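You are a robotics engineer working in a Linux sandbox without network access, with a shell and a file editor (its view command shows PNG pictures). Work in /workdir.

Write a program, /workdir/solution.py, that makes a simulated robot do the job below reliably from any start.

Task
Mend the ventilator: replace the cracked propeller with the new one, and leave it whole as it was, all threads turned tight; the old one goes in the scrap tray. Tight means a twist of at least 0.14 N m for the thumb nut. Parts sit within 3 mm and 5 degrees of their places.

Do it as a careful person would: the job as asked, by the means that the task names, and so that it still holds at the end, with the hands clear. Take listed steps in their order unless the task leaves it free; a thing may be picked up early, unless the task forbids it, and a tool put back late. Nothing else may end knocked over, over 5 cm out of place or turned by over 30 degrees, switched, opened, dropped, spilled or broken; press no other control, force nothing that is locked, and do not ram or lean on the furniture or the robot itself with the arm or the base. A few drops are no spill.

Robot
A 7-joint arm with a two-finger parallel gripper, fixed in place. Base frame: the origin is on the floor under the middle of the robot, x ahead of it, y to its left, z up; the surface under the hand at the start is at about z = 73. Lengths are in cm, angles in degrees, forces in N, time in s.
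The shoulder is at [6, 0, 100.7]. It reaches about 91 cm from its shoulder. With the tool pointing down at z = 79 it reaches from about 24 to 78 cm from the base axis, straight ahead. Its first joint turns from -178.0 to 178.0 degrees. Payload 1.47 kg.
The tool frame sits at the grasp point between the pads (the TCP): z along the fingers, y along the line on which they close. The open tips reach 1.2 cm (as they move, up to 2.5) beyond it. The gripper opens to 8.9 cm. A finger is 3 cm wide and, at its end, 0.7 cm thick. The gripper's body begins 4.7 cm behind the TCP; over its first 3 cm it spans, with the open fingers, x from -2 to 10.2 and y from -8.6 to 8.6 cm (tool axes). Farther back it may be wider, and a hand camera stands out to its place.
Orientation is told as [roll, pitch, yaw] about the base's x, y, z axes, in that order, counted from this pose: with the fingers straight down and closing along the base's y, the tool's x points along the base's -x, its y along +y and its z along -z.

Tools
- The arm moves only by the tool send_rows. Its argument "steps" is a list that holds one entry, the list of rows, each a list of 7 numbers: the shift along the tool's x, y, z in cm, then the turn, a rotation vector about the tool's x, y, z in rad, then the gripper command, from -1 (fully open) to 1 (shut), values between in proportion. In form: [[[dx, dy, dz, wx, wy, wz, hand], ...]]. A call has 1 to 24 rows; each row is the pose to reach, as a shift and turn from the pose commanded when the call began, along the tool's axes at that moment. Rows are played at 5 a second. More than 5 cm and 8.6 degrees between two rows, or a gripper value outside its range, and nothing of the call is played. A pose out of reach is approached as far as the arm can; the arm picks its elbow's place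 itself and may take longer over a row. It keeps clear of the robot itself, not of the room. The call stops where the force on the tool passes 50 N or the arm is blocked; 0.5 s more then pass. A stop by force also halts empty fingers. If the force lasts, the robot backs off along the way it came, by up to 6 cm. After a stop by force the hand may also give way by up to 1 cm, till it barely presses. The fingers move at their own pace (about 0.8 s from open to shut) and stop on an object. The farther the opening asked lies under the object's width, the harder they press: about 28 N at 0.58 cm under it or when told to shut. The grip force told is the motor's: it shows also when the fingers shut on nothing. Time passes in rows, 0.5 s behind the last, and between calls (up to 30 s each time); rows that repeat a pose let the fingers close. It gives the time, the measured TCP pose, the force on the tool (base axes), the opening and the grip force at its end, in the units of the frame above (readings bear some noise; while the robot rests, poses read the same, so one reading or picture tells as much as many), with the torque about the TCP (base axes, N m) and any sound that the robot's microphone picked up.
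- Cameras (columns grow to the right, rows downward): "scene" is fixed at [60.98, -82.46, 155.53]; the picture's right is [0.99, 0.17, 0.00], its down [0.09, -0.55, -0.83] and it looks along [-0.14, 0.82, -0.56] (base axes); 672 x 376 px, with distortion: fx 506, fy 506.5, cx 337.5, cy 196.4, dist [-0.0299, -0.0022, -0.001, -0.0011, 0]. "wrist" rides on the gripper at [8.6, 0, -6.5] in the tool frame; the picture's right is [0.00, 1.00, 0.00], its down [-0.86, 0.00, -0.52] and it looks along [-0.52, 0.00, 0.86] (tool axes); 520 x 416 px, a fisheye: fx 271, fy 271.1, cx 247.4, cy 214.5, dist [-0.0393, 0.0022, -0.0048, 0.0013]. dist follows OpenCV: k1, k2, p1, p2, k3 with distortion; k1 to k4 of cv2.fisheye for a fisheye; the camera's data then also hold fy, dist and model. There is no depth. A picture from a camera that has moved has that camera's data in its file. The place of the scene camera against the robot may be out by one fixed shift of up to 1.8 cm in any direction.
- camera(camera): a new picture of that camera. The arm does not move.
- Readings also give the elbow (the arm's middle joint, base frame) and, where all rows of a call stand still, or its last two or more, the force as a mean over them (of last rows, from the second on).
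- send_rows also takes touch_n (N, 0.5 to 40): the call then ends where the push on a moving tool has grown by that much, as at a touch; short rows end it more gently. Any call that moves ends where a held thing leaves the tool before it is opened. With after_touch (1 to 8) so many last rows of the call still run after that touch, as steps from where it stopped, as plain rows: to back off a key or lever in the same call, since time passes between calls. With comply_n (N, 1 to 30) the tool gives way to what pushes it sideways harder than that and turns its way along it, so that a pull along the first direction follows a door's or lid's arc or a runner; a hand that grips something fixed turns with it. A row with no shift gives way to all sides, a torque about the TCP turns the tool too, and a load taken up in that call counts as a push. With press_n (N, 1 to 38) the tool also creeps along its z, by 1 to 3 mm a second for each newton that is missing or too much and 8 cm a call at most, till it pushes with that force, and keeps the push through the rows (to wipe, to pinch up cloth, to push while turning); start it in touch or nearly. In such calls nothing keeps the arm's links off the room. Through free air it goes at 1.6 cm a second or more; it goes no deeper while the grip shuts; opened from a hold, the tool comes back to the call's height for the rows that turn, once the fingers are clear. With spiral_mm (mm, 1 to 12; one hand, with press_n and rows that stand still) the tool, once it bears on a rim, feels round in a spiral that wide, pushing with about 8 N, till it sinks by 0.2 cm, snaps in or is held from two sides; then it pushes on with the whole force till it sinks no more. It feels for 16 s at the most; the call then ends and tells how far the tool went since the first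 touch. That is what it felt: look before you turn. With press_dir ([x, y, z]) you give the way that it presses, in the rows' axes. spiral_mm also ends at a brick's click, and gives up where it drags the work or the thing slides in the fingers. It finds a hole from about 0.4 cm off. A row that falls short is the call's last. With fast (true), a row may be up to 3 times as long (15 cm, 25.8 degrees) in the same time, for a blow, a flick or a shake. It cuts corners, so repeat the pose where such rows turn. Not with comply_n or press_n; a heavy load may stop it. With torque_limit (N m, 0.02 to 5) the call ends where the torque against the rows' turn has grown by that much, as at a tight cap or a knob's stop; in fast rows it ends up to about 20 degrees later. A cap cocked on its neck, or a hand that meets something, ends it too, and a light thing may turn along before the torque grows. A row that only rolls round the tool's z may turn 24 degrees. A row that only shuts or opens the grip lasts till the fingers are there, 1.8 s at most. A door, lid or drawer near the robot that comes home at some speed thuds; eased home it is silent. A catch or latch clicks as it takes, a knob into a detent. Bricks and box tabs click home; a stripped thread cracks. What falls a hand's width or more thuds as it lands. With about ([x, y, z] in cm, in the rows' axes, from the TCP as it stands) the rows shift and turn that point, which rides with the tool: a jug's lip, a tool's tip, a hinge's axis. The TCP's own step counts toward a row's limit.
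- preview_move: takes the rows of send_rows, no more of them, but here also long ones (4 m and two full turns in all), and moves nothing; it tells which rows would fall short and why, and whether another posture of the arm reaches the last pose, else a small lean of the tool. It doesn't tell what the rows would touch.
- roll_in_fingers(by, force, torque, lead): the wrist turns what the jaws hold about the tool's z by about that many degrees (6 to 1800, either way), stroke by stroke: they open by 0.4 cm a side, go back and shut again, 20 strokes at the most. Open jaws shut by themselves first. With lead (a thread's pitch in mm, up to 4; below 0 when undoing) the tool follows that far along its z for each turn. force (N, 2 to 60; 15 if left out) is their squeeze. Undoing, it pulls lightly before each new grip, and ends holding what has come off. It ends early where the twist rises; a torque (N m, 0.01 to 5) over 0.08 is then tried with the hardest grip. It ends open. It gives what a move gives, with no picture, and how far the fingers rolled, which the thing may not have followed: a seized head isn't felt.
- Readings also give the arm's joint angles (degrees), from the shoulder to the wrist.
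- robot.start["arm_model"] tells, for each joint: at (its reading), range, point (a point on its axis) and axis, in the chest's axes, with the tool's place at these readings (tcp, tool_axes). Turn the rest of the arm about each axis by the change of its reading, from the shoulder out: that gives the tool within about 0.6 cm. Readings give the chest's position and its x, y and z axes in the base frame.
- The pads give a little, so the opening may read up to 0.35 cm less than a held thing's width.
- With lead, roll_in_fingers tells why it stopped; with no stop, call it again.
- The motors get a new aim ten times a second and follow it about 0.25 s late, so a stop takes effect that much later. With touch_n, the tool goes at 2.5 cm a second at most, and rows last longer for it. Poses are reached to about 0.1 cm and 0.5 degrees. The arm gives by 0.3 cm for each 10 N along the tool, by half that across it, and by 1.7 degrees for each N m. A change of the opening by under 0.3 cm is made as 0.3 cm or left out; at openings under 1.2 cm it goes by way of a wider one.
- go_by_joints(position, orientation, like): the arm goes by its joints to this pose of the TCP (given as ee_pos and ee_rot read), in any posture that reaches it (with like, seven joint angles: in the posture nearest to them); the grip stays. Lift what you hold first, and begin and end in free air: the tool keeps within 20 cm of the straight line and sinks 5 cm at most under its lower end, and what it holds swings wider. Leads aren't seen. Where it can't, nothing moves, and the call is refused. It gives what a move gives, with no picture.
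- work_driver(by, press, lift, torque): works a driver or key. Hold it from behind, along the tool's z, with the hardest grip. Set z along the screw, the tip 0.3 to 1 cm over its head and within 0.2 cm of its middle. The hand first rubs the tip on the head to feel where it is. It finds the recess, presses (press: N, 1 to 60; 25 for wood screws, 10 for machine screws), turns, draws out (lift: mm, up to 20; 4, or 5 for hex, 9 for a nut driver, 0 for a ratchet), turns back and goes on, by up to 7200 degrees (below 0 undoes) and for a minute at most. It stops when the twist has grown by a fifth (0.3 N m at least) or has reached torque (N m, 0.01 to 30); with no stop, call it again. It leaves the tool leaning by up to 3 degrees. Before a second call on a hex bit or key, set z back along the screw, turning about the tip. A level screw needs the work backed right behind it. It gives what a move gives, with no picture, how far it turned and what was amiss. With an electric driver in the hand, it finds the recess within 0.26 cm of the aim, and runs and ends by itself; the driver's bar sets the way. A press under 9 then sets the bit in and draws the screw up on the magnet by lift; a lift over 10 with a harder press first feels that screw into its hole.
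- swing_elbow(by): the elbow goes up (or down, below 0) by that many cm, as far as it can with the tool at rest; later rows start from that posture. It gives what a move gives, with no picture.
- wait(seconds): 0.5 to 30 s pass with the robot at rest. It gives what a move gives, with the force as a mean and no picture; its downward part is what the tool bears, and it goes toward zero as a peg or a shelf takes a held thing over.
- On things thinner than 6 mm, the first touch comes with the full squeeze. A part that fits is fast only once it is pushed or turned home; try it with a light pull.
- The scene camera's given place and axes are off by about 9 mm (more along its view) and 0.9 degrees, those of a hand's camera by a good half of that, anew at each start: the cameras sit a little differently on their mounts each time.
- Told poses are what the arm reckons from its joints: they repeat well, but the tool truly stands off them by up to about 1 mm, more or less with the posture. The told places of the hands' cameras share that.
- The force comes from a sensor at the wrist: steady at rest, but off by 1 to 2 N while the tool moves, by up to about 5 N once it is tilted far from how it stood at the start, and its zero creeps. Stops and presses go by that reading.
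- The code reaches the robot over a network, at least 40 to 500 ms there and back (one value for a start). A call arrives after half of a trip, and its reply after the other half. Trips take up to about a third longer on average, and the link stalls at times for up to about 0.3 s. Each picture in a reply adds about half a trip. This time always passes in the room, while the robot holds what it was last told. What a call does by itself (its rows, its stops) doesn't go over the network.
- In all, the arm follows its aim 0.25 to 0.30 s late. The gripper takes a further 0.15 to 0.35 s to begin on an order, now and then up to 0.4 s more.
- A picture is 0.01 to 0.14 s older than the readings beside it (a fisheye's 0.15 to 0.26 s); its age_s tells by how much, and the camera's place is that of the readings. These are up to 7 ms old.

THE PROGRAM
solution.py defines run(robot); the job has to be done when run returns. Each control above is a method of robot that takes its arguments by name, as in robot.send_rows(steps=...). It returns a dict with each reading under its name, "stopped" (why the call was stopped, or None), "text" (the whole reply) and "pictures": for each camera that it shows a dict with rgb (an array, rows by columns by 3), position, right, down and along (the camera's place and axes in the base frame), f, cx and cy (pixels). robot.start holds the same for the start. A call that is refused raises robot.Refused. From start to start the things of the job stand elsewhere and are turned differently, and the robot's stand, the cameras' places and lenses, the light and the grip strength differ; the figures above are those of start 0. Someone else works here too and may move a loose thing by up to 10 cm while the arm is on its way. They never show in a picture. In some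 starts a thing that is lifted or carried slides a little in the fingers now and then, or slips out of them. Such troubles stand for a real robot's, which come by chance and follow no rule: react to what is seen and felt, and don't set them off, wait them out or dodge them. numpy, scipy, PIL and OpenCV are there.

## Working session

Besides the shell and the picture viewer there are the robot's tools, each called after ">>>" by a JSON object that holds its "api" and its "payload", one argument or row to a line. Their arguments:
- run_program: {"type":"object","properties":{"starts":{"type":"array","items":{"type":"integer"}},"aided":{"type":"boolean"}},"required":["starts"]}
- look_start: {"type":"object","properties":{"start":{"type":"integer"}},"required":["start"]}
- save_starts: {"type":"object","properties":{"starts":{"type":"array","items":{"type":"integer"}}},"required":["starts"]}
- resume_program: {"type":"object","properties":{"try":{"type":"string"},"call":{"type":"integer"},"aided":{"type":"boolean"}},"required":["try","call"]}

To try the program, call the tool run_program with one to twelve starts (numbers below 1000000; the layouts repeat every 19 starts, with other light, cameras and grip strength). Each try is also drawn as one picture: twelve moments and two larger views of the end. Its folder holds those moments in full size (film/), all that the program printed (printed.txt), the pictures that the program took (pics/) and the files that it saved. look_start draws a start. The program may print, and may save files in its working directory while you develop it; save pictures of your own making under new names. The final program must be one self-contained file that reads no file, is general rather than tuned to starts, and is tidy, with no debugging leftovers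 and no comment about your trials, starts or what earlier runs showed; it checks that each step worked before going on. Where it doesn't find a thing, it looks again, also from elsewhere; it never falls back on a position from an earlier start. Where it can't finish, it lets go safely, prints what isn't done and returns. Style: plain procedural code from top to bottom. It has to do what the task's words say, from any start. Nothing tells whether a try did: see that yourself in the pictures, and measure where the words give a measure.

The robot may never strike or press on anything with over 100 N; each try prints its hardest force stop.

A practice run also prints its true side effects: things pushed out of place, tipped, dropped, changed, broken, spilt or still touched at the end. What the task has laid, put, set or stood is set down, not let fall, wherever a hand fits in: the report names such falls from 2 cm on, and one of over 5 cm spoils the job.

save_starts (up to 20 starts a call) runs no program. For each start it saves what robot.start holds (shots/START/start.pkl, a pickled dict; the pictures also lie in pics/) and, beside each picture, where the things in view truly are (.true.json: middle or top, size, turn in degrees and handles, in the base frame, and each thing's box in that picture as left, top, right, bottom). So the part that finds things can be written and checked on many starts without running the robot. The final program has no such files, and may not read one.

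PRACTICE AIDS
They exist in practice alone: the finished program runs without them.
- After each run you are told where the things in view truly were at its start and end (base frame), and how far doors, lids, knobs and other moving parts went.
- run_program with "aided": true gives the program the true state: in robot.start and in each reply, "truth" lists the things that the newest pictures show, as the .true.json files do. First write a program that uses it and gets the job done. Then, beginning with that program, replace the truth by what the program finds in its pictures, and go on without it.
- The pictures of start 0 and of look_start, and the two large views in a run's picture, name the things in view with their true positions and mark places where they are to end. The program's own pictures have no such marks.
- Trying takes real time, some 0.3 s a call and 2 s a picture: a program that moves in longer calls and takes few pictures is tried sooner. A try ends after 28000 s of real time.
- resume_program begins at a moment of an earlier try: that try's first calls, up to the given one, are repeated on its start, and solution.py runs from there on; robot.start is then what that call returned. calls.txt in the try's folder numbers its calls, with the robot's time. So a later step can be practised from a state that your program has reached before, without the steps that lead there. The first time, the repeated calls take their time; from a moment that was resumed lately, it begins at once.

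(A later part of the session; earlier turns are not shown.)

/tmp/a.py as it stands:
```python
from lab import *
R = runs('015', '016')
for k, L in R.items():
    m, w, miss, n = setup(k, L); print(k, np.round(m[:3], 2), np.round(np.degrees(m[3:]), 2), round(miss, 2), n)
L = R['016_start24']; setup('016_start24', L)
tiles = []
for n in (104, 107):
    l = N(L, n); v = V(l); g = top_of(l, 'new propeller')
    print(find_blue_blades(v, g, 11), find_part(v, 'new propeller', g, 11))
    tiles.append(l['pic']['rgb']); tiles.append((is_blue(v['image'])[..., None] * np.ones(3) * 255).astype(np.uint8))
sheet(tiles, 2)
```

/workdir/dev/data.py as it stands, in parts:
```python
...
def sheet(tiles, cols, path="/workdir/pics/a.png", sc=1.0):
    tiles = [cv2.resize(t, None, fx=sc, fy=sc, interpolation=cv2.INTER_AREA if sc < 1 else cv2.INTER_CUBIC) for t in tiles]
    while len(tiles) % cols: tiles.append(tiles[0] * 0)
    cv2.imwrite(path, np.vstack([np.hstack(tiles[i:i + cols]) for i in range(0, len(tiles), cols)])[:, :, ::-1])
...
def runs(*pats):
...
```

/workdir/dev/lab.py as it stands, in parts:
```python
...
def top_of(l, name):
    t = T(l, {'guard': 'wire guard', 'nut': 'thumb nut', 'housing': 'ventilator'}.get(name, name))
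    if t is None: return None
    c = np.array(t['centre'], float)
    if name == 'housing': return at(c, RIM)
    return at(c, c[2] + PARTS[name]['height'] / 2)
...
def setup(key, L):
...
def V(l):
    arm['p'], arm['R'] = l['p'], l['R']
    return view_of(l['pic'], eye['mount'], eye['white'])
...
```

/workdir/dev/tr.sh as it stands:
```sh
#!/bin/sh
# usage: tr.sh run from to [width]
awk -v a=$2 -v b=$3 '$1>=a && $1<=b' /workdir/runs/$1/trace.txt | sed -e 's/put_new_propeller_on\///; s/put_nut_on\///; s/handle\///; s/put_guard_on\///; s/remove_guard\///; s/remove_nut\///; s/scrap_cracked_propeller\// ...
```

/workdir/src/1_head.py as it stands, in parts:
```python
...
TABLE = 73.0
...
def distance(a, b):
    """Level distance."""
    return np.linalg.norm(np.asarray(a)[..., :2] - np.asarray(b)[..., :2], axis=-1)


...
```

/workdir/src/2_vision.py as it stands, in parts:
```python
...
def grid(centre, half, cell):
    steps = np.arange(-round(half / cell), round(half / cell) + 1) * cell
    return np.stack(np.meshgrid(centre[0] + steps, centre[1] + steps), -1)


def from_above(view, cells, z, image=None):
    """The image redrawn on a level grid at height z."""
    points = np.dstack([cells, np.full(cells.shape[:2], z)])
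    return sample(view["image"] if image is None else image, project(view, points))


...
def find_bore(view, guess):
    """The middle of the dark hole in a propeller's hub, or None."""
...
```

View /workdir/pics/a.png

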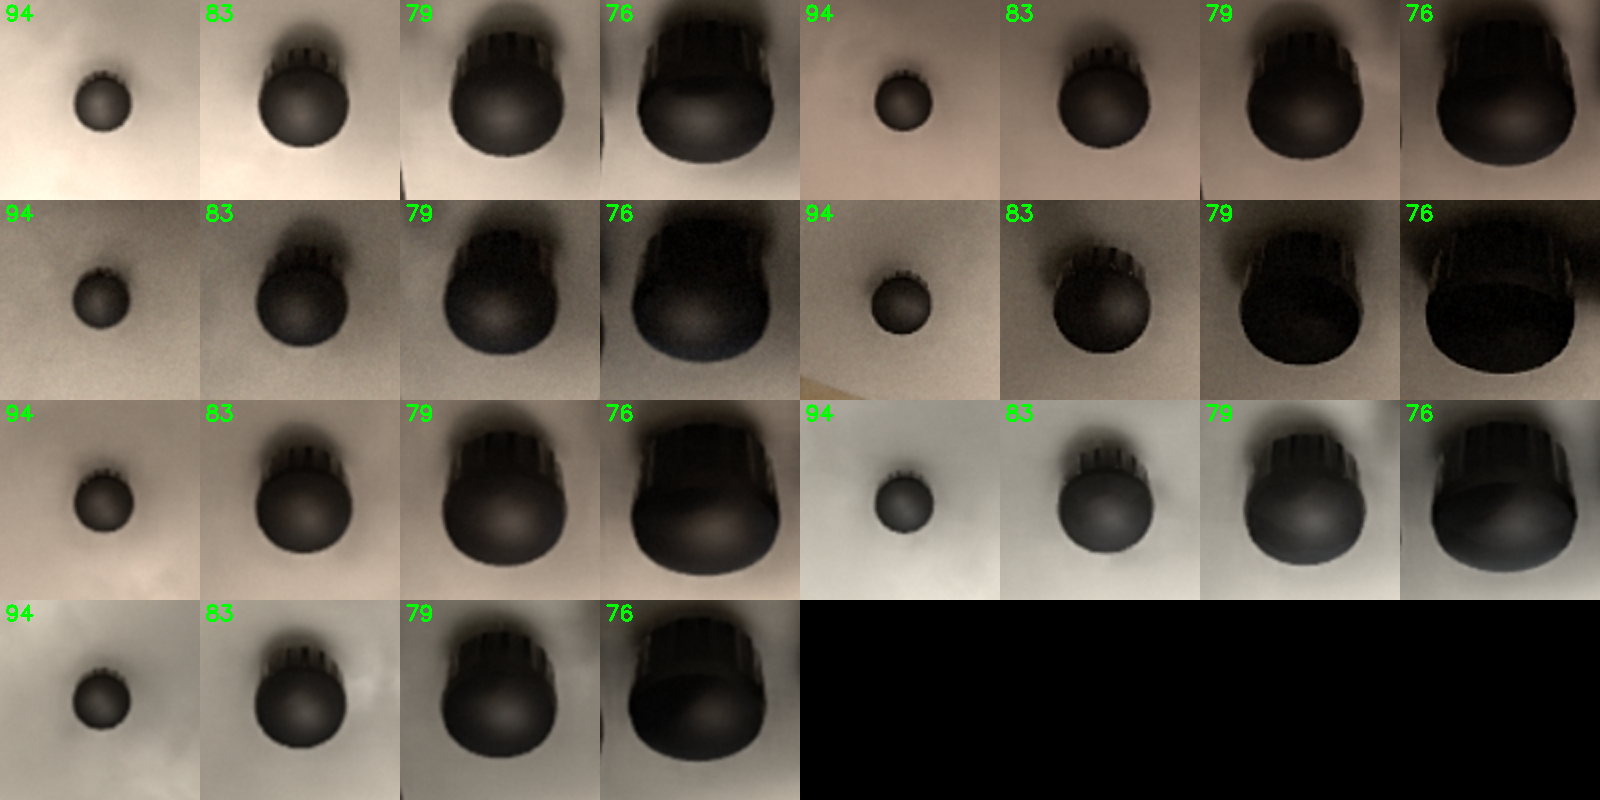

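```bash
cd /workdir/dev; cp /tmp/a.py w1.py; python3 w1.py
```

```text
015_start0 [-0.05 -0.06 -1.03] [-0.01 -0.24  0.29] 0.34 10
015_start3 [-0.13  0.6  -0.14] [-0.34 -0.68  0.24] 0.46 10
016_start20 [-0.    0.09  0.2 ] [-0.37  0.05  0.06] 0.87 10
016_start21 [-0.07 -0.48 -0.81] [ 0.42 -0.57  0.11] 0.62 10
016_start23 [-0.02  0.   -0.33] [ 0.02  0.09 -0.08] 0.93 10
016_start24 [0.29 0.07 0.35] [0.64 0.15 0.22] 0.55 10
016_start25 [-0.33  0.1   0.3 ] [-0.05 -0.31  0.07] 1.14 10
016_start26 [-0.37  0.21  0.34] [-0.16 -0.21 -0.29] 0.28 10
016_start27 [-0.27  0.28  1.11] [ 0.17 -0.4  -0.09] 1.5 10
016_start28 [0.47 0.15 0.21] [-0.03 -0.   -0.15] 0.28 10
016_start29 [ 0.19  0.06 -0.47] [ 0.34 -0.03  0.36] 0.57 10
016_start31 [ 0.18 -0.05  1.2 ] [ 0.4  -0.57  0.11] 0.55 10
016_start35 [0.31 0.37 0.65] [-0.15  0.04 -0.33] 0.58 10
016_start36 [ 0.04 -0.16 -1.43] [ 0.31 -0.39 -0.17] 0.32 10
(array([66.05,  9.2 , 76.2 ]), np.float32(-23.812025)) [66.87597084  8.65402576 76.2       ]
None None
```

View /workdir/pics/a.png

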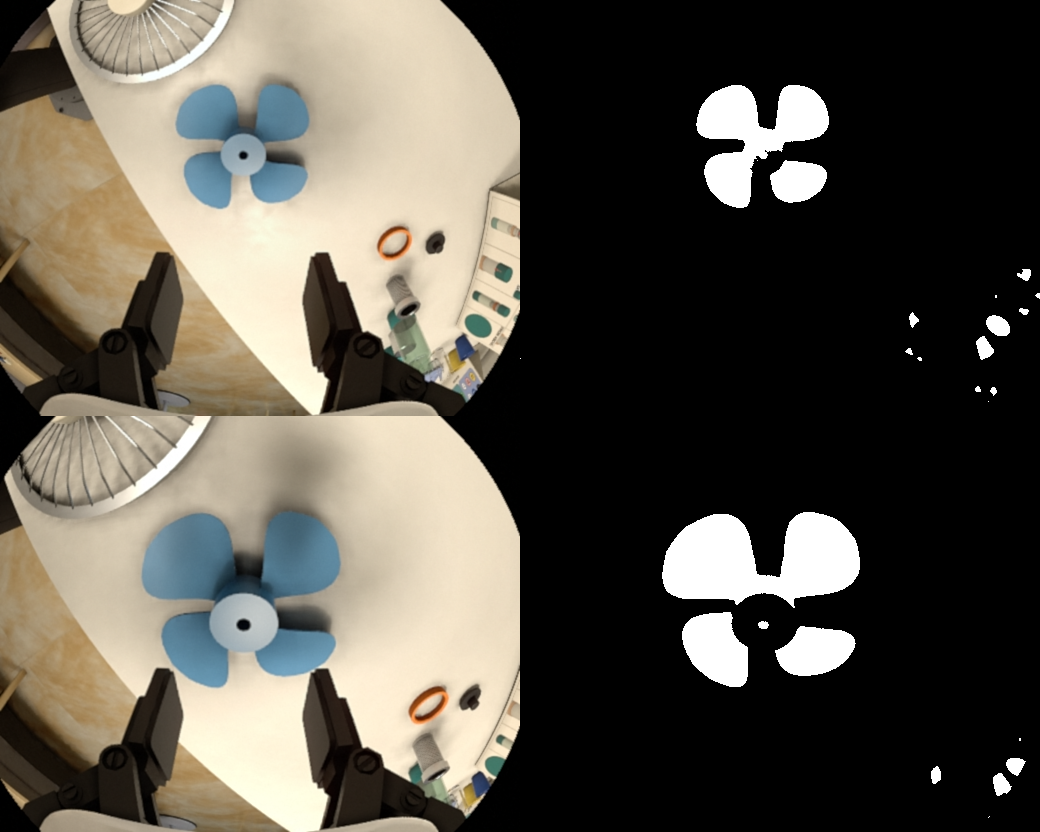

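```bash
cd /workdir/dev; cat > w2.py <<'E'
from lab import *
R = runs('015', '016')
tiles = []
for k in ('016_start27', '016_start25', '016_start23', '016_start20', '016_start26'):
    L = R[k]; m, white, _, _ = setup(k, L); row = []
    for l in [l for l in L if l['tag'].endswith('calibrate/look')][:10]:
        g = top_of(l, 'new propeller'); g[2] = TABLE + 3.2
        v = V(l); b = find_bore(v, g); row.append(np.round(b[:2] - g[:2], 2).tolist())
        if k in ('016_start27', '016_start25', '016_start23'):
            tiles.append(cv2.resize(np.clip(from_above(v, grid(b, 1.2, 0.02), g[2]) * 200, 0, 255).astype(np.uint8), (130, 130)))
    print(k, row)
sheet(tiles, 10)
E
python3 w2.py; cd ..; dev/tr.sh 016_start20 75 112 190 | grep -v CAM;  grep -c . runs/016_start29/trace.txt; grep -n "let_go" runs/016_start29/trace.txt | cut -c1-80
```

```text
016_start27 [[-0.03, -0.01], [-0.15, -0.06], [0.01, -0.03], [-0.06, -0.04], [-0.02, 0.04], [-0.03, -0.02], [0.01, -0.04], [-0.08, -0.02], [-0.0, -0.01], [-0.08, -0.03]]
016_start25 [[-0.03, 0.01], [0.03, 0.01], [-0.04, 0.1], [-0.05, 0.0], [-0.02, 0.02], [-0.04, -0.04], [0.02, 0.06], [-0.06, 0.01], [-0.0, 0.01], [-0.03, 0.01]]
016_start23 [[-0.03, -0.05], [-0.05, -0.07], [-0.06, -0.06], [-0.04, -0.1], [-0.02, -0.05], [-0.08, -0.17], [-0.03, -0.05], [-0.06, -0.07], [-0.07, -0.09], [-0.02, -0.11]]
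016_start20 [[0.0, -0.07], [0.11, -0.04], [0.02, -0.03], [0.04, -0.04], [0.03, -0.09], [0.03, -0.07], [0.06, -0.01], [0.05, -0.08], [0.01, -0.06], [0.06, -0.03]]
016_start26 [[-0.06, -0.14], [-0.08, -0.12], [-0.06, -0.14], [-0.06, -0.12], [-0.06, -0.12], [-0.07, -0.16], [-0.08, -0.13], [-0.07, -0.12], [-0.06, -0.12], [-0.03, -0.15]]
76 t288.8 travel/move  {'n': 10, 'd': [-22.92, -20.31, 0.25]} -> [50.28, 24.86, 93.78] [0.1, 0.5, -60.5] F[0.0, -0.2, 0.0] T[0.01, 0.02, 0.02] g4.84 j7=-87.3 
79 t290.3 take/approach/set_fingers/stay  {'n': 1, 'd': [0.0, 0.0, 0.0]} -> [50.3, 24.86, 93.79] [0.1, 0.5, -60.4] F[0.26, -0.22, 0.06] T[0.03, 0.1, 0.01] g5.64 j7=-87.4 
80 t291.7 take/approach/travel/move  {'n': 4, 'd': [0.07, -0.07, -0.21]} -> [50.19, 24.89, 94.02] [-0.3, -0.3, -80.4] F[0.0, -0.4, -0.2] T[0.04, 0.02, 0.02] g5.64 j7=-66.8 
83 t293.0 take/approach/travel/move  {'n': 2, 'd': [0.02, 0.02, 0.02]} -> [50.19, 24.89, 94.0] [0.3, 0.0, -80.4] F[0.1, -0.4, 0.2] T[0.03, 0.03, 0.02] g5.64 j7=-67.1 
84 t294.2 take/approach/move  {'n': 3, 'd': [0.02, -0.01, 5.1]} -> [50.19, 24.94, 88.91] [0.2, -0.1, -80.4] F[0.1, -0.4, 0.2] T[0.04, 0.04, 0.02] g5.64 j7=-65.5 
85 t296.3 take/approach/move  {'touch_n': 3, 'n': 7, 'd': [-0.02, -0.0, 2.81]} -> [50.23, 24.89, 86.11] [-0.4, 0.1, -80.4] F[0.3, -0.5, 0.0] T[0.05, 0.06, 0.02] g5.64 j7=-64.7 
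86 t298.2 take/set_fingers/stay  {'n': 1, 'd': [0.0, 0.0, 0.0]} -> [50.23, 24.9, 86.13] [-0.4, 0.1, -80.4] F[0.25, -0.49, -0.01] T[0.06, 0.03, 0.02] g4.12 j7=-64.7 
87 t300.6 take/move  {'touch_n': 6, 'n': 11, 'd': [0.01, -0.03, -4.97]} -> [50.22, 24.93, 90.76] [0.2, -0.1, -80.4] F[0.0, -0.4, -0.3] T[0.03, 0.03, 0.01] g3.04 j7=-66.1 stopped in row 10: t
88 t302.0 let_go/set_fingers/stay  {'n': 1, 'd': [0.0, 0.0, 0.0]} -> [50.26, 24.95, 90.75] [0.2, 0.0, -80.4] F[0.11, -0.35, -0.14] T[0.02, 0.02, 0.02] g5.59 j7=-66.1 
89 t303.6 let_go/move  {'n': 4, 'd': [0.0, 0.01, -2.5]} -> [50.2, 24.89, 93.28] [0.2, 0.0, -80.4] F[0.2, -0.3, -0.1] T[0.03, 0.05, 0.02] g5.59 j7=-66.9 
90 t304.6 let_go/rise/move  {'n': 2, 'd': [0.0, 0.0, -0.72]} -> [50.27, 24.87, 94.0] [-0.3, 0.1, -80.4] F[0.1, -0.4, 0.1] T[0.04, 0.03, 0.01] g5.59 j7=-67.3 
91 t305.4 take/approach/set_fingers/stay  {'n': 1, 'd': [0.0, 0.0, 0.0]} -> [50.26, 24.87, 93.98] [-0.3, 0.1, -80.4] F[0.07, -0.3, -0.01] T[0.06, 0.04, 0.02] g5.59 j7=-67.3 
92 t306.4 take/approach/travel/move  {'n': 2, 'd': [0.07, -0.03, -0.02]} -> [50.16, 25.02, 93.98] [0.1, -0.1, -80.4] F[0.1, -0.1, -0.1] T[-0.02, 0.03, 0.02] g5.59 j7=-66.9 
95 t307.8 take/approach/travel/move  {'n': 2, 'd': [-0.17, 0.05, -0.02]} -> [50.23, 24.78, 93.99] [0.1, 0.0, -80.4] F[0.2, -0.2, 0.0] T[0.0, 0.04, 0.02] g5.59 j7=-67.2 
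96 t309.0 take/approach/move  {'n': 3, 'd': [0.08, 0.01, 5.09]} -> [50.24, 24.89, 88.88] [-0.2, -0.1, -80.3] F[0.0, -0.5, 0.0] T[0.06, 0.02, 0.02] g5.59 j7=-65.6 
97 t311.0 take/approach/move  {'touch_n': 3, 'n': 7, 'd': [-0.02, 0.0, 2.78]} -> [50.28, 24.87, 86.15] [-0.2, -0.1, -80.4] F[0.3, -0.1, 0.1] T[0.0, 0.07, 0.02] g5.59 j7=-64.6 
98 t313.0 take/set_fingers/stay  {'n': 1, 'd': [0.0, 0.0, 0.0]} -> [50.2, 24.9, 86.17] [0.1, -0.2, -80.3] F[-0.38, -0.33, 0.16] T[0.04, 0.17, 0.02] g4.04 j7=-64.3 
99 t315.8 take/move  {'touch_n': 6, 'n': 11, 'd': [-0.02, 0.01, -4.93]} -> [50.25, 24.87, 91.07] [-0.1, 0.4, -80.3] F[0.0, -0.7, -0.8] T[0.1, 0.02, 0.02] g4.04 j7=-66.9 
100 t317.0 take/rise/move  {'n': 3, 'd': [0.02, -0.01, -2.93]} -> [50.28, 24.86, 94.0] [0.1, -0.3, -80.3] F[0.3, -0.3, -0.4] T[0.03, 0.06, 0.02] g4.04 j7=-67.0 
101 t320.1 scrap/travel/move  {'n': 12, 'd': [22.24, -21.7, -0.15]} -> [25.1, 43.12, 94.06] [0.4, 0.2, 5.0] F[0.0, -0.9, -0.4] T[0.12, 0.01, 0.02] g4.04 j7=-117.9 
103 t321.2 scrap/set_down/travel/move  {'n': 2, 'd': [-0.04, 0.0, 0.06]} -> [25.15, 43.12, 94.03] [-0.1, -0.2, 4.9] F[-0.1, -0.4, -0.5] T[0.05, 0.0, 0.03] g4.04 j7=-117.0 
104 t322.9 scrap/set_down/move  {'n': 5, 'd': [0.05, 0.03, 11.83]} -> [25.11, 43.07, 82.13] [-0.1, -0.2, 4.9] F[0.2, -0.4, -0.6] T[0.03, 0.05, 0.03] g4.04 j7=-107.1 
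105 t325.1 scrap/set_down/move  {'touch_n': 2.5, 'n': 8, 'd': [-0.03, 0.06, 3.23]} -> [25.16, 43.13, 78.91] [-0.1, 0.3, 4.9] F[0.3, -0.3, -0.7] T[0.04, 0.05, 0.03] g4.04 j7=-104.3 
106 t327.3 scrap/set_down/move  {'touch_n': 2.5, 'n': 14, 'd': [0.01, 0.0, 2.41]} -> [25.13, 43.19, 77.78] [-0.1, 0.3, 4.9] F[0.1, -0.7, -0.1] T[0.08, 0.02, 0.02] g4.04 j7=-103.1 stopped in 
107 t328.5 scrap/set_down/let_go/set_fingers/stay  {'n': 1, 'd': [0.0, 0.0, 0.0]} -> [25.12, 43.19, 77.77] [-0.1, 0.3, 4.9] F[0.16, -0.45, -0.27] T[0.04, 0.02, 0.02] g5.56 j7=-103.1 
108 t330.0 scrap/set_down/let_go/move  {'n': 4, 'd': [0.01, -0.0, -2.5]} -> [25.14, 43.16, 80.27] [0.0, 0.2, 5.4] F[0.1, -0.3, 0.0] T[0.02, 0.02, 0.02] g5.56 j7=-106.0 
109 t332.0 scrap/set_down/let_go/rise/move  {'n': 7, 'd': [0.05, 0.0, -13.73]} -> [25.1, 43.14, 94.05] [0.2, 0.1, 5.4] F[0.2, -0.7, -0.1] T[0.08, 0.04, 0.02] g5.56 j7=-117.8 
110 t334.8 travel/move  {'n': 10, 'd': [-23.31, -20.56, -0.06]} -> [50.22, 24.77, 94.03] [0.1, -0.1, -60.9] F[0.3, -0.4, 0.0] T[0.04, 0.05, 0.02] g5.56 j7=-86.5 
112 t335.8 take/approach/set_fingers/stay  {'n': 1, 'd': [0.0, 0.0, 0.0]} -> [50.2, 24.79, 94.05] [0.1, -0.1, -60.9] F[0.05, -0.4, -0.09] T[0.03, 0.01, 0.02] g5.56 j7=-86.6 
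244
49:49 t80.1 handle/park/set_down/let_go/set_fingers/stay  {'n': 1, 'd': [0.0, 0.
50:50 t81.8 remove_guard/handle/park/set_down/let_go/move  {'n': 4, 'd': [0.0, 0
51:51 t84.2 handle/park/set_down/let_go/rise/move  {'n': 7, 'd': [-0.0, 0.02, -1
72:72 t302.2 handle/park/set_down/let_go/set_fingers/stay  {'n': 1, 'd': [0.0, 0
73:73 t303.9 remove_nut/handle/park/set_down/let_go/move  {'n': 4, 'd': [-0.0, -
74:74 t306.4 handle/park/set_down/let_go/rise/move  {'n': 8, 'd': [-0.03, -0.03,
96:96 t345.1 handle/scrap/set_down/let_go/set_fingers/stay  {'n': 1, 'd': [0.0, 
97:97 t346.9 scrap_cracked_propeller/handle/scrap/set_down/let_go/move  {'n': 4,
98:98 t349.2 handle/scrap/set_down/let_go/rise/move  {'n': 7, 'd': [0.02, -0.1, 
123:123 t408.9 put_new_propeller_on/handle/fit_propeller/let_go/set_fingers/stay
124:124 t410.6 put_new_propeller_on/handle/fit_propeller/let_go/move  {'n': 4, '
125:125 t412.3 put_new_propeller_on/handle/fit_propeller/let_go/rise/move  {'n':
161:161 t630.5 put_nut_on/handle/fit_nut/let_go/set_fingers/stay  {'n': 1, 'd': 
162:162 t632.2 put_nut_on/handle/fit_nut/let_go/move  {'n': 4, 'd': [-0.01, -0.0
163:163 t633.7 put_nut_on/handle/fit_nut/let_go/rise/move  {'n': 3, 'd': [-0.01,
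194:194 t682.4 handle/park/set_down/let_go/set_fingers/stay  {'n': 1, 'd': [0.0,
195:195 t684.1 put_guard_on/handle/park/set_down/let_go/move  {'n': 4, 'd': [0.4
196:196 t686.4 handle/park/set_down/let_go/rise/move  {'n': 7, 'd': [2.18, 0.04,
211:211 t711.3 put_guard_on/handle/let_go/set_fingers/stay  {'n': 1, 'd': [0.0, 
212:212 t713.0 put_guard_on/handle/let_go/move  {'n': 4, 'd': [0.01, 0.0, -2.5]}
240:240 t764.2 put_guard_on/handle/fit_guard/let_go/set_fingers/stay  {'n': 1, '
241:241 t765.9 put_guard_on/handle/fit_guard/let_go/move  {'n': 4, 'd': [-0.02, 
242:242 t767.2 put_guard_on/handle/fit_guard/let_go/rise/move  {'n': 2, 'd': [-0
```

View /workdir/pics/a.png

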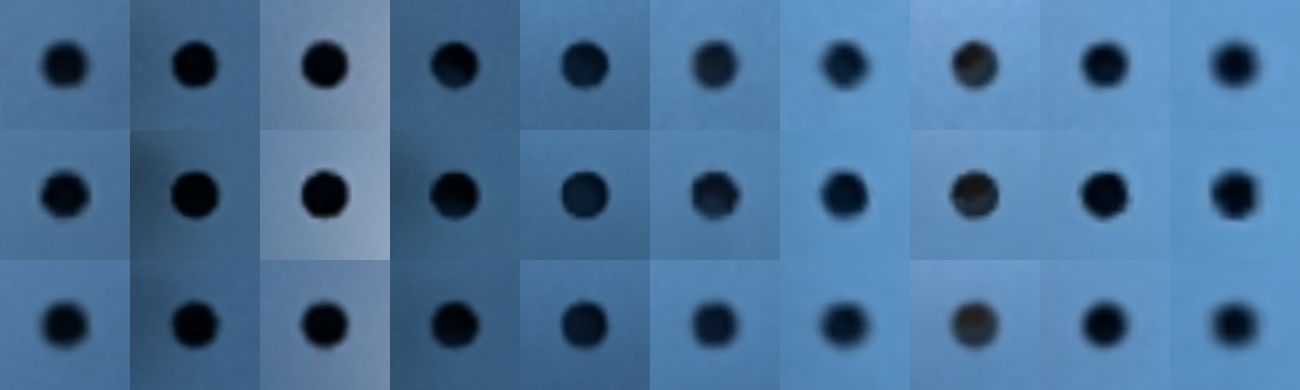

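```bash
cd /workdir/dev; cat > w3.py <<'E'
from lab import *
R = runs('015', '016')
for k, L in R.items():
    m, white, miss, _ = setup(k, L)
    P = np.array([(l['pic']['position'] - l['p']) @ l['R'] for l in L])
    d = np.linalg.norm(P - np.median(P, 0), axis=1)
    tr = open(L[0]['dir'] + '/trace.txt').readline().split()[1]
    print(k, tr, 'miss', round(miss, 2), np.round(np.median(P, 0), 2), 'dev', np.round(np.percentile(d, [50, 90, 100]), 3), L[0]['pic'].get('age_s'))
E
python3 w3.py; cd ..; dev/tr.sh 016_start29 166 244 210 | sed -e 's/CAM.*wire/CAM wire/; s/; cracked.*//'
```

```text
015_start0 t1.4 miss 0.34 [ 8.6  -0.02 -6.41] dev [0.041 0.095 0.113] 0.241
015_start3 t1.5 miss 0.46 [ 8.61  0.04 -6.42] dev [0.038 0.097 0.122] 0.195
016_start20 t1.3 miss 0.87 [ 8.59  0.03 -6.4 ] dev [0.043 0.106 0.126] 0.198
016_start21 t1.4 miss 0.62 [ 8.61  0.03 -6.42] dev [0.041 0.086 0.109] 0.234
016_start23 t1.3 miss 0.93 [ 8.65 -0.05 -6.4 ] dev [0.046 0.088 0.139] 0.203
016_start24 t1.4 miss 0.55 [ 8.6   0.02 -6.39] dev [0.052 0.096 0.112] 0.174
016_start25 t1.2 miss 1.14 [ 8.63 -0.05 -6.4 ] dev [0.045 0.094 0.119] 0.162
016_start26 t1.3 miss 0.28 [ 8.66 -0.06 -6.39] dev [0.051 0.106 0.151] 0.224
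016_start27 t1.2 miss 1.5 [ 8.64 -0.04 -6.42] dev [0.042 0.097 0.126] 0.24
016_start28 t1.5 miss 0.28 [ 8.67  0.01 -6.41] dev [0.046 0.092 0.1  ] 0.228
016_start29 t1.4 miss 0.57 [ 8.64  0.05 -6.4 ] dev [0.051 0.114 0.146] 0.21
016_start31 t1.3 miss 0.55 [ 8.66  0.04 -6.41] dev [0.043 0.097 0.129] 0.242
016_start35 t1.3 miss 0.58 [ 8.64 -0.03 -6.42] dev [0.036 0.078 0.116] 0.185
016_start36 t1.5 miss 0.32 [ 8.51 -0.02 -6.26] dev [0.046 0.084 0.117] 0.22
166 t636.3 take/approach/set_fingers/stay  {'n': 1, 'd': [0.0, 0.0, 0.0]} -> [45.22, 28.98, 93.99] [0.0, 0.0, -122.4] F[-0.12, -0.12, -0.27] T[0.03, 0.0, 0.02] g6.52 j7=-19.6 
167 t639.6 take/approach/travel/move  {'n': 11, 'd': [-15.57, 41.44, -0.01]} -> [71.8, -6.33, 93.96] [0.1, 0.2, -65.0] F[-0.1, -0.1, -0.2] T[0.02, -0.01, 0.02] g6.55 j7=-117.6 
168 take/approach/locate/search/look CAM wire [72.0, -6.3, 75.2] -59.0 0
169 t641.6 take/approach/travel/move  {'n': 2, 'd': [-0.01, 0.1, -0.04]} -> [71.92, -6.29, 94.0] [0.1, -0.3, -65.1] F[-0.1, -0.2, -0.2] T[0.04, 0.0, 0.01] g6.52 j7=-117.3 
170 t643.2 take/approach/move  {'n': 4, 'd': [0.05, -0.04, 8.78]} -> [71.86, -6.34, 85.12] [-0.2, 0.3, -65.1] F[-0.3, 0.2, 0.1] T[-0.02, -0.06, 0.0] g6.52 j7=-117.0 
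171 take/approach/look CAM wire [72.0, -6.3, 75.2] -59.0 0
172 t645.4 take/approach/move  {'n': 3, 'd': [-0.0, 0.11, 4.1]} -> [71.99, -6.24, 81.13] [0.2, -0.1, -64.8] F[-0.4, 0.3, -0.1] T[-0.04, -0.06, 0.02] g6.52 j7=-116.8 
173 t646.7 take/approach/move  {'n': 2, 'd': [-0.02, -0.06, 0.11]} -> [71.93, -6.26, 80.98] [-0.3, -0.1, -64.8] F[-0.2, 0.1, -0.4] T[-0.01, -0.01, 0.01] g6.52 j7=-116.6 
174 take/approach/look CAM wire [76.8, -10.9, 75.2] -59.0 0
175 t648.8 take/approach/move  {'n': 3, 'd': [-0.0, -0.01, -2.0]} -> [71.9, -6.28, 82.97] [0.2, 0.0, -64.8] F[0.0, 0.2, -0.3] T[-0.03, 0.01, 0.02] g6.52 j7=-116.9 
176 t651.2 take/approach/travel/rise/move  {'n': 6, 'd': [0.0, 0.04, -11.03]} -> [71.93, -6.31, 94.11] [0.2, 0.0, -64.7] F[-0.2, 0.0, -0.5] T[0.01, -0.02, 0.02] g6.52 j7=-117.6 
177 t652.6 take/approach/travel/move  {'n': 2, 'd': [-4.46, -0.23, 0.11]} -> [73.62, -10.45, 93.91] [-0.2, -0.2, -70.3] F[-0.2, 0.1, 0.0] T[0.0, -0.02, 0.01] g6.55 j7=-116.0 
178 take/approach/locate/search/look CAM wire [76.8, -10.9, 75.2] -59.0 0
179 t657.3 take/approach/travel/move  {'n': 16, 'd': [0.02, 0.03, -0.09]} -> [73.66, -10.42, 93.93] [-0.1, -0.3, 171.4] F[-0.3, 0.2, -0.1] T[-0.02, -0.05, 0.02] g6.52 j7=-2.7 
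180 t659.2 take/approach/move  {'n': 5, 'd': [3.18, 0.02, 8.57]} -> [76.78, -10.87, 85.43] [0.1, 10.0, 171.3] F[-0.4, -0.3, -0.4] T[0.06, -0.07, 0.02] g6.52 j7=-3.9 
181 take/approach/look CAM wire [76.8, -10.9, 75.2] -59.0 0
182 t661.3 take/approach/move  {'n': 3, 'd': [-0.8, 0.02, 4.21]} -> [76.8, -10.94, 81.13] [-0.2, 10.2, 171.3] F[-0.4, 0.0, -0.6] T[0.02, -0.07, 0.01] g6.52 j7=-4.4 
183 take/approach/look CAM wire [76.8, -10.9, 75.2] -59.0 0
184 t664.2 take/approach/move  {'touch_n': 3, 'n': 7, 'd': [-0.57, -0.03, 2.73]} -> [76.71, -10.81, 78.31] [0.1, 9.8, 170.8] F[-0.4, -0.2, -0.4] T[0.04, -0.06, 0.02] g6.52 j7=-3.7 
185 take/approach/look CAM wire [76.8, -10.9, 75.2] -59.0 0
186 t667.0 take/set_fingers/stay  {'n': 1, 'd': [0.0, 0.0, 0.0]} -> [76.67, -10.86, 78.35] [0.1, 9.9, 170.9] F[-0.34, -0.21, -0.19] T[-0.06, -0.03, 0.01] g4.32 j7=-3.8 
187 t668.7 take/move  {'touch_n': 6, 'n': 4, 'd': [0.24, 0.0, -1.35]} -> [76.67, -10.85, 79.76] [0.1, 9.9, 170.9] F[-0.3, -0.1, -1.1] T[0.01, -0.04, 0.02] g4.32 j7=-3.7 
188 t670.2 take/rise/move  {'n': 3, 'd': [0.52, 0.01, -2.96]} -> [76.68, -10.87, 82.73] [0.1, 9.9, 170.9] F[-0.3, 0.0, -1.2] T[0.01, -0.05, 0.02] g4.32 j7=-3.4 
189 t672.4 take/rise/move  {'n': 6, 'd': [-1.09, 0.04, -11.63]} -> [73.59, -10.49, 94.01] [-0.3, 9.8, 170.8] F[-0.2, -0.1, -1.1] T[0.02, -0.03, 0.02] g4.28 j7=-3.9 
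190 t674.0 park/set_down/travel/move  {'n': 3, 'd': [-2.39, -4.19, -0.38]} -> [71.89, -5.88, 93.95] [0.3, 9.7, 174.9] F[-0.4, -0.1, -1.2] T[0.02, -0.07, 0.02] g4.28 j7=-3.4 
191 t675.8 park/set_down/move  {'n': 5, 'd': [-1.9, 0.04, 11.07]} -> [71.85, -5.95, 82.75] [-0.3, 9.9, 174.9] F[-0.4, -0.3, -1.3] T[0.05, -0.06, 0.01] g4.28 j7=-5.2 
192 t678.3 park/set_down/move  {'touch_n': 2.5, 'n': 8, 'd': [-0.55, 0.04, 3.28]} -> [71.9, -6.03, 79.41] [-0.3, 9.9, 174.9] F[-0.3, 0.0, -1.1] T[0.02, -0.05, 0.01] g4.28 j7=-5.6 
193 t680.7 park/set_down/move  {'touch_n': 2.5, 'n': 13, 'd': [-0.45, -0.04, 2.35]} -> [71.95, -5.95, 78.54] [0.2, 9.7, 174.9] F[-0.5, -0.2, -0.2] T[0.11, -0.01, 0.04] g4.28 j7=-5.1 stopped in row 7: TOUCH
194 t682.4 park/set_down/let_go/set_fingers/stay  {'n': 1, 'd': [0.0, 0.0, 0.0]} -> [71.96, -5.95, 78.54] [0.1, 9.7, 174.9] F[-0.29, -0.17, -0.55] T[0.03, -0.08, 0.02] g6.48 j7=-5.1 
195 t684.1 park/set_down/let_go/move  {'n': 4, 'd': [0.42, 0.0, -2.46]} -> [71.89, -5.93, 81.09] [0.2, 9.7, 174.9] F[-0.3, 0.0, -0.5] T[0.01, -0.05, 0.01] g6.48 j7=-4.8 
196 t686.4 park/set_down/let_go/rise/move  {'n': 7, 'd': [2.18, 0.04, -12.73]} -> [71.87, -5.97, 93.97] [-0.3, 0.1, 174.9] F[-0.1, 0.1, -0.1] T[-0.01, -0.01, 0.02] g6.48 j7=-3.1 
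197 t687.5 take/approach/set_fingers/stay  {'n': 1, 'd': [0.0, 0.0, 0.0]} -> [71.87, -5.96, 93.95] [-0.3, 0.0, 174.9] F[-0.12, 0.05, -0.02] T[-0.03, -0.01, 0.01] g6.48 j7=-3.1 
198 t691.6 take/approach/travel/move  {'n': 16, 'd': [0.0, 0.01, -0.05]} -> [71.94, -6.01, 93.99] [0.0, 0.0, -65.1] F[-0.3, 0.0, -0.2] T[0.01, -0.04, 0.02] g6.48 j7=-116.2 
199 take/approach/locate/search/look CAM wire [72.1, -5.9, 75.2] -52.0 0
200 t693.5 take/approach/travel/move  {'n': 2, 'd': [0.06, 0.14, -0.01]} -> [72.03, -5.87, 94.0] [0.0, -0.1, -65.2] F[0.1, 0.3, -0.2] T[-0.03, 0.01, 0.01] g6.48 j7=-116.0 
201 t695.2 take/approach/move  {'n': 4, 'd': [-0.02, 0.0, 8.78]} -> [71.97, -5.95, 85.22] [-0.2, 0.0, -64.7] F[-0.1, 0.3, -0.3] T[-0.03, -0.01, 0.02] g6.48 j7=-115.8 
202 take/approach/look CAM wire [72.1, -5.9, 75.2] -52.0 0
203 t697.3 take/approach/move  {'n': 3, 'd': [-0.04, 0.11, 4.2]} -> [72.15, -5.89, 81.01] [0.0, -0.1, -65.2] F[0.2, 0.2, -0.4] T[-0.01, 0.03, 0.02] g6.48 j7=-114.9 
204 take/approach/look CAM wire [72.1, -5.9, 75.2] -52.0 0
205 t700.2 take/approach/move  {'touch_n': 3, 'n': 7, 'd': [-0.02, -0.09, 2.79]} -> [72.03, -5.97, 78.29] [0.0, -0.1, -65.2] F[0.1, 0.3, 0.1] T[-0.05, 0.02, 0.01] g6.48 j7=-114.7 
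206 take/approach/look CAM wire [72.1, -5.9, 75.2] -52.0 0
207 t703.0 take/set_fingers/stay  {'n': 1, 'd': [0.0, 0.0, 0.0]} -> [72.04, -5.97, 78.32] [0.0, -0.1, -64.9] F[-0.11, 0.15, 0.15] T[-0.02, -0.07, 0.02] g4.32 j7=-115.0 
208 t704.7 take/move  {'touch_n': 6, 'n': 4, 'd': [-0.0, -0.0, -1.4]} -> [72.03, -5.98, 79.66] [0.0, -0.1, -64.9] F[-0.3, 0.1, -1.3] T[-0.02, -0.05, 0.02] g4.32 j7=-115.1 
209 t707.0 take/rise/move  {'n': 7, 'd': [-0.03, -0.0, -14.34]} -> [72.02, -6.06, 94.0] [0.2, 0.2, -64.8] F[-0.3, 0.1, -1.1] T[-0.01, -0.04, 0.01] g4.32 j7=-116.5 
210 t709.4 fit_guard/line_up/travel/move  {'n': 16, 'd': [43.15, -9.33, 0.12]} -> [58.01, 12.35, 94.0] [0.1, 0.2, -61.7] F[-0.2, -0.7, -0.3] T[0.1, -0.03, 0.02] g2.95 j7=-101.3 heard: thud | stopped in row 8: t
211 t711.3 let_go/set_fingers/stay  {'n': 1, 'd': [0.0, 0.0, 0.0]} -> [58.0, 12.36, 93.99] [0.1, 0.2, -61.7] F[-0.27, 0.01, 0.07] T[0.03, -0.04, 0.01] g6.48 j7=-101.3 
212 t713.0 let_go/move  {'n': 4, 'd': [0.01, 0.0, -2.5]} -> [57.97, 12.35, 96.47] [0.1, 0.2, -61.7] F[0.0, -0.1, 0.0] T[0.02, 0.0, 0.01] g6.48 j7=-101.7 
213 t714.1 take/approach/set_fingers/stay  {'n': 1, 'd': [0.0, 0.0, 0.0]} -> [57.97, 12.35, 96.45] [0.1, 0.2, -61.7] F[0.05, -0.19, -0.12] T[0.04, 0.01, 0.02] g6.48 j7=-101.7 
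214 t716.5 take/approach/travel/move  {'n': 8, 'd': [-0.03, 0.03, 2.45]} -> [58.06, 12.32, 94.06] [0.0, 0.0, -9.8] F[-0.1, 0.0, -0.1] T[0.01, -0.01, 0.02] g6.48 j7=-151.9 
215 take/approach/locate/search/look CAM wire [61.8, 8.2, 75.2] -52.0 0
216 t718.8 take/approach/locate/search/travel/move  {'n': 3, 'd': [-4.33, -3.33, 0.06]} -> [61.77, 8.28, 93.93] [0.0, 0.0, -9.9] F[-0.1, 0.1, 0.1] T[0.0, -0.01, 0.01] g6.48 j7=-155.8 
217 take/approach/locate/search/look CAM wire [61.8, 8.2, 75.2] -52.0 0
218 t721.6 take/approach/travel/move  {'n': 6, 'd': [0.05, 0.04, -0.07]} -> [61.68, 8.35, 94.05] [-0.1, 0.0, -50.2] F[-0.2, 0.1, -0.2] T[-0.02, -0.04, 0.02] g6.48 j7=-116.8 
219 t723.2 take/approach/move  {'n': 4, 'd': [-0.05, 0.04, 8.83]} -> [61.74, 8.37, 85.19] [-0.1, 0.0, -50.2] F[0.0, -0.1, -0.2] T[0.02, 0.0, 0.01] g6.48 j7=-115.2 
220 take/approach/look CAM wire [61.8, 8.2, 75.2] -52.0 0
221 t725.4 take/approach/move  {'n': 3, 'd': [-0.13, -0.04, 4.17]} -> [61.75, 8.21, 81.04] [0.0, 0.0, -49.7] F[0.0, 0.2, -0.1] T[-0.04, 0.0, 0.01] g6.48 j7=-114.8 
222 take/approach/look CAM wire [61.8, 8.2, 75.2] -52.0 0
223 t728.3 take/approach/move  {'touch_n': 3, 'n': 7, 'd': [0.0, 0.04, 2.82]} -> [61.86, 8.28, 78.19] [-0.1, 0.0, -50.2] F[-0.2, -0.1, -0.1] T[0.02, -0.03, 0.0] g6.48 j7=-113.5 
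224 take/approach/look CAM wire [61.8, 8.2, 75.2] -52.0 0
225 t731.1 take/set_fingers/stay  {'n': 1, 'd': [0.0, 0.0, 0.0]} -> [61.84, 8.28, 78.2] [-0.1, 0.0, -50.1] F[-0.25, 0.0, 0.23] T[0.0, -0.06, 0.02] g4.32 j7=-113.5 
226 t733.0 take/move  {'touch_n': 6, 'n': 5, 'd': [0.0, -0.0, -1.52]} -> [61.79, 8.3, 79.78] [-0.1, 0.0, -50.1] F[-0.1, -0.1, -1.0] T[0.02, 0.0, 0.02] g4.32 j7=-113.9 
227 t735.3 take/rise/move  {'n': 7, 'd': [0.0, -0.02, -14.22]} -> [61.72, 8.21, 93.98] [0.4, 0.0, -50.2] F[0.0, -0.1, -0.8] T[0.02, 0.01, 0.02] g4.32 j7=-117.1 
228 t738.3 fit_guard/line_up/travel/move  {'n': 10, 'd': [26.55, 0.63, -0.02]} -> [45.14, 28.96, 94.03] [0.1, 0.2, -43.8] F[0.0, 0.0, -0.9] T[0.01, 0.01, 0.02] g4.32 j7=-97.5 
229 fit_guard/line_up/look CAM wire [45.2, 29.0, 91.0] -45.0 0
230 t740.6 fit_guard/line_up/move  {'n': 2, 'd': [0.06, 0.04, 1.44]} -> [45.13, 29.04, 92.57] [-0.2, -0.3, -43.8] F[-0.1, -0.1, -1.0] T[0.01, -0.02, 0.01] g4.32 j7=-96.2 
231 fit_guard/line_up/look CAM wire [45.2, 29.1, 89.6] -45.0 0
232 t745.0 fit_guard/lower_on/move  {'touch_n': 2.5, 'n': 15, 'd': [0.02, -0.0, 2.78]} -> [45.21, 28.98, 90.67] [-0.1, 0.1, -43.8] F[0.2, -0.5, 0.3] T[0.0, 0.04, 0.02] g4.32 j7=-96.1 stopped in row 12: TOUCH
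233 t747.5 fit_guard/stay  {'press_n': 8, 'comply_n': 3, 'n': 8, 'd': [0.0, 0.0, 0.0]} -> [45.23, 28.99, 90.66] [-0.1, 0.0, -43.8] F[-0.87, -2.15, 6.49] T[-0.14, 0.14, 0.04] g4.32 j7=-95.9 
234 t750.0 fit_guard/stay  {'press_n': 16, 'comply_n': 3, 'n': 8, 'd': [0.0, 0.0, 0.0]} -> [45.24, 28.98, 90.65] [0.0, -0.1, -43.8] F[-2.25, -2.49, 14.12] T[-0.26, 0.28, 0.02] g4.32 j7=-95.9 
235 t752.5 fit_guard/stay  {'press_n': 24, 'comply_n': 3, 'n': 8, 'd': [0.0, 0.0, 0.0]} -> [45.23, 28.97, 90.62] [0.6, -0.3, -43.8] F[-2.56, -2.93, 21.76] T[-0.15, 0.18, 0.02] g4.32 j7=-95.9 
236 t755.0 fit_guard/stay  {'press_n': 30, 'comply_n': 3, 'n': 8, 'd': [0.0, 0.0, 0.0]} -> [45.22, 28.96, 90.55] [1.1, -0.3, -43.7] F[-3.09, -2.5, 28.16] T[-0.08, 0.11, 0.02] g4.32 j7=-96.1 
237 t757.5 fit_guard/stay  {'press_n': 34, 'comply_n': 3, 'n': 8, 'd': [0.0, 0.0, 0.0]} -> [45.17, 28.92, 90.43] [1.0, -0.4, -43.7] F[-2.56, -1.7, 32.08] T[-0.27, 0.27, 0.02] g4.36 j7=-95.9 heard: snap
238 t760.0 fit_guard/ease_off/stay  {'press_n': 1, 'comply_n': 2, 'n': 8, 'd': [0.0, 0.0, 0.0]} -> [45.17, 28.9, 90.44] [1.0, -0.2, -43.8] F[4.36, 2.76, 5.05] T[-0.23, 0.21, 0.02] g4.36 j7=-96.2 
239 t762.5 fit_guard/ease_off/stay  {'press_n': 1, 'comply_n': 2, 'n': 8, 'd': [0.0, 0.0, 0.0]} -> [45.17, 28.9, 90.44] [1.0, -0.3, -43.8] F[1.29, 1.11, 0.33] T[-0.21, 0.2, 0.02] g4.36 j7=-96.1 
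240 t764.2 fit_guard/let_go/set_fingers/stay  {'n': 1, 'd': [0.0, 0.0, 0.0]} -> [45.16, 28.89, 90.44] [1.5, -0.4, -43.8] F[0.13, 0.38, 0.15] T[0.02, -0.04, 0.01] g6.52 j7=-96.2 
241 t765.9 fit_guard/let_go/move  {'n': 4, 'd': [-0.02, 0.07, -2.5]} -> [45.19, 28.86, 92.91] [0.4, -0.6, -43.8] F[-0.1, 0.1, -0.2] T[-0.01, 0.0, 0.01] g6.52 j7=-96.6 
242 t767.2 fit_guard/let_go/rise/move  {'n': 2, 'd': [-0.01, 0.01, -1.09]} -> [45.1, 28.87, 93.98] [0.0, 0.0, -43.8] F[-0.1, 0.1, -0.4] T[-0.01, -0.02, 0.02] g6.52 j7=-97.4 
243 fit_guard/locate/search/look CAM wire [45.2, 29.0, 87.5] -46.0 0
244 t769.9 withdraw/move  {'n': 6, 'd': [1.12, -6.51, -15.02]} -> [39.96, 24.92, 109.04] [-0.3, 0.0, -53.2] F[-0.2, -0.1, -0.1] T[0.01, -0.01, 0.03] g6.52 j7=-95.4 
```

```bash
cd /workdir/dev; grep -l crack\" ../runs/01[56]*/trace.txt; grep -h -o "heard: [a-z ,]*" ../runs/01[56]*/trace.txt | sort | uniq -c; cat u5.py | head -30; cat > w4.py <<'E'
from lab import *
R = runs('015', '016')
tiles = []
def yellow(im): return (im[..., 1] - im[..., 2]) / (im[..., 1] + im[..., 2] + 0.03)
def blue(im): return (im[..., 2] - im[..., 0]) / (im[..., 2] + im[..., 0] + 0.1)
for k, L in list(R.items())[:14]:
    setup(k, L)
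    l = [l for l in L if l['tag'].startswith('scrap_cracked_propeller/look')][0]
    g = top_of(l, 'cracked propeller'); t = from_above(V(l), grid(g, 11, 0.15), g[2] - 1.5)
    l2 = [l for l in L if 'nut_on' in l['tag'] or 'new_prop' in l['tag']]
    l2 = min([l for l in L if top_of(l, 'cracked propeller') is not None and top_of(l, 'cracked propeller')[2] < 78], key=lambda l: distance(l['p'] + l['R'][:, 0] * 5, top_of(l, 'cracked propeller')) - l['p'][2])
    g = top_of(l2, 'cracked propeller'); t2 = from_above(V(l2), grid(g, 11, 0.15), g[2] - 1.5)
    for q in (t, t2):
        tiles += [np.clip(q * 200, 0, 255).astype(np.uint8), np.clip(np.dstack([yellow(q)] * 3) * 1000, 0, 255).astype(np.uint8)]
sheet(tiles, 8)
E
python3 w4.py
```

```text
     14 heard: pop
     13 heard: snap
      1 heard: thud 
import sys,time,pickle; sys.path.insert(0,'/workdir/dev')
import sol as S, numpy as np, json, glob
from data import *
np.set_printoptions(precision=2, suppress=True, linewidth=200)
S.arm['shoulder']=np.array([6,0,100.7])
for s in range(19):
    st=pickle.load(open(f'/workdir/shots/{s}/start.pkl','rb')); sc=st['pictures']['scene']; t0=time.time()
    v=S.view_of(sc,np.zeros(6),S.white_of(sc)); ahead=S.polar(S.bearing(st['ee_pos']),20,76.2)
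    b,t=S.find_blue_blades(v,ahead,80),S.find_tray(v,ahead,70,slack=6)
    print(s,round(S.bearing(st['ee_pos'])),st['ee_pos'][2],st['joint angles'][6],b and (b[0],round(S.bearing(b[0]))),t,round(time.time()-t0,2), st['chest position'], st['arm_model']['point'][1])
```

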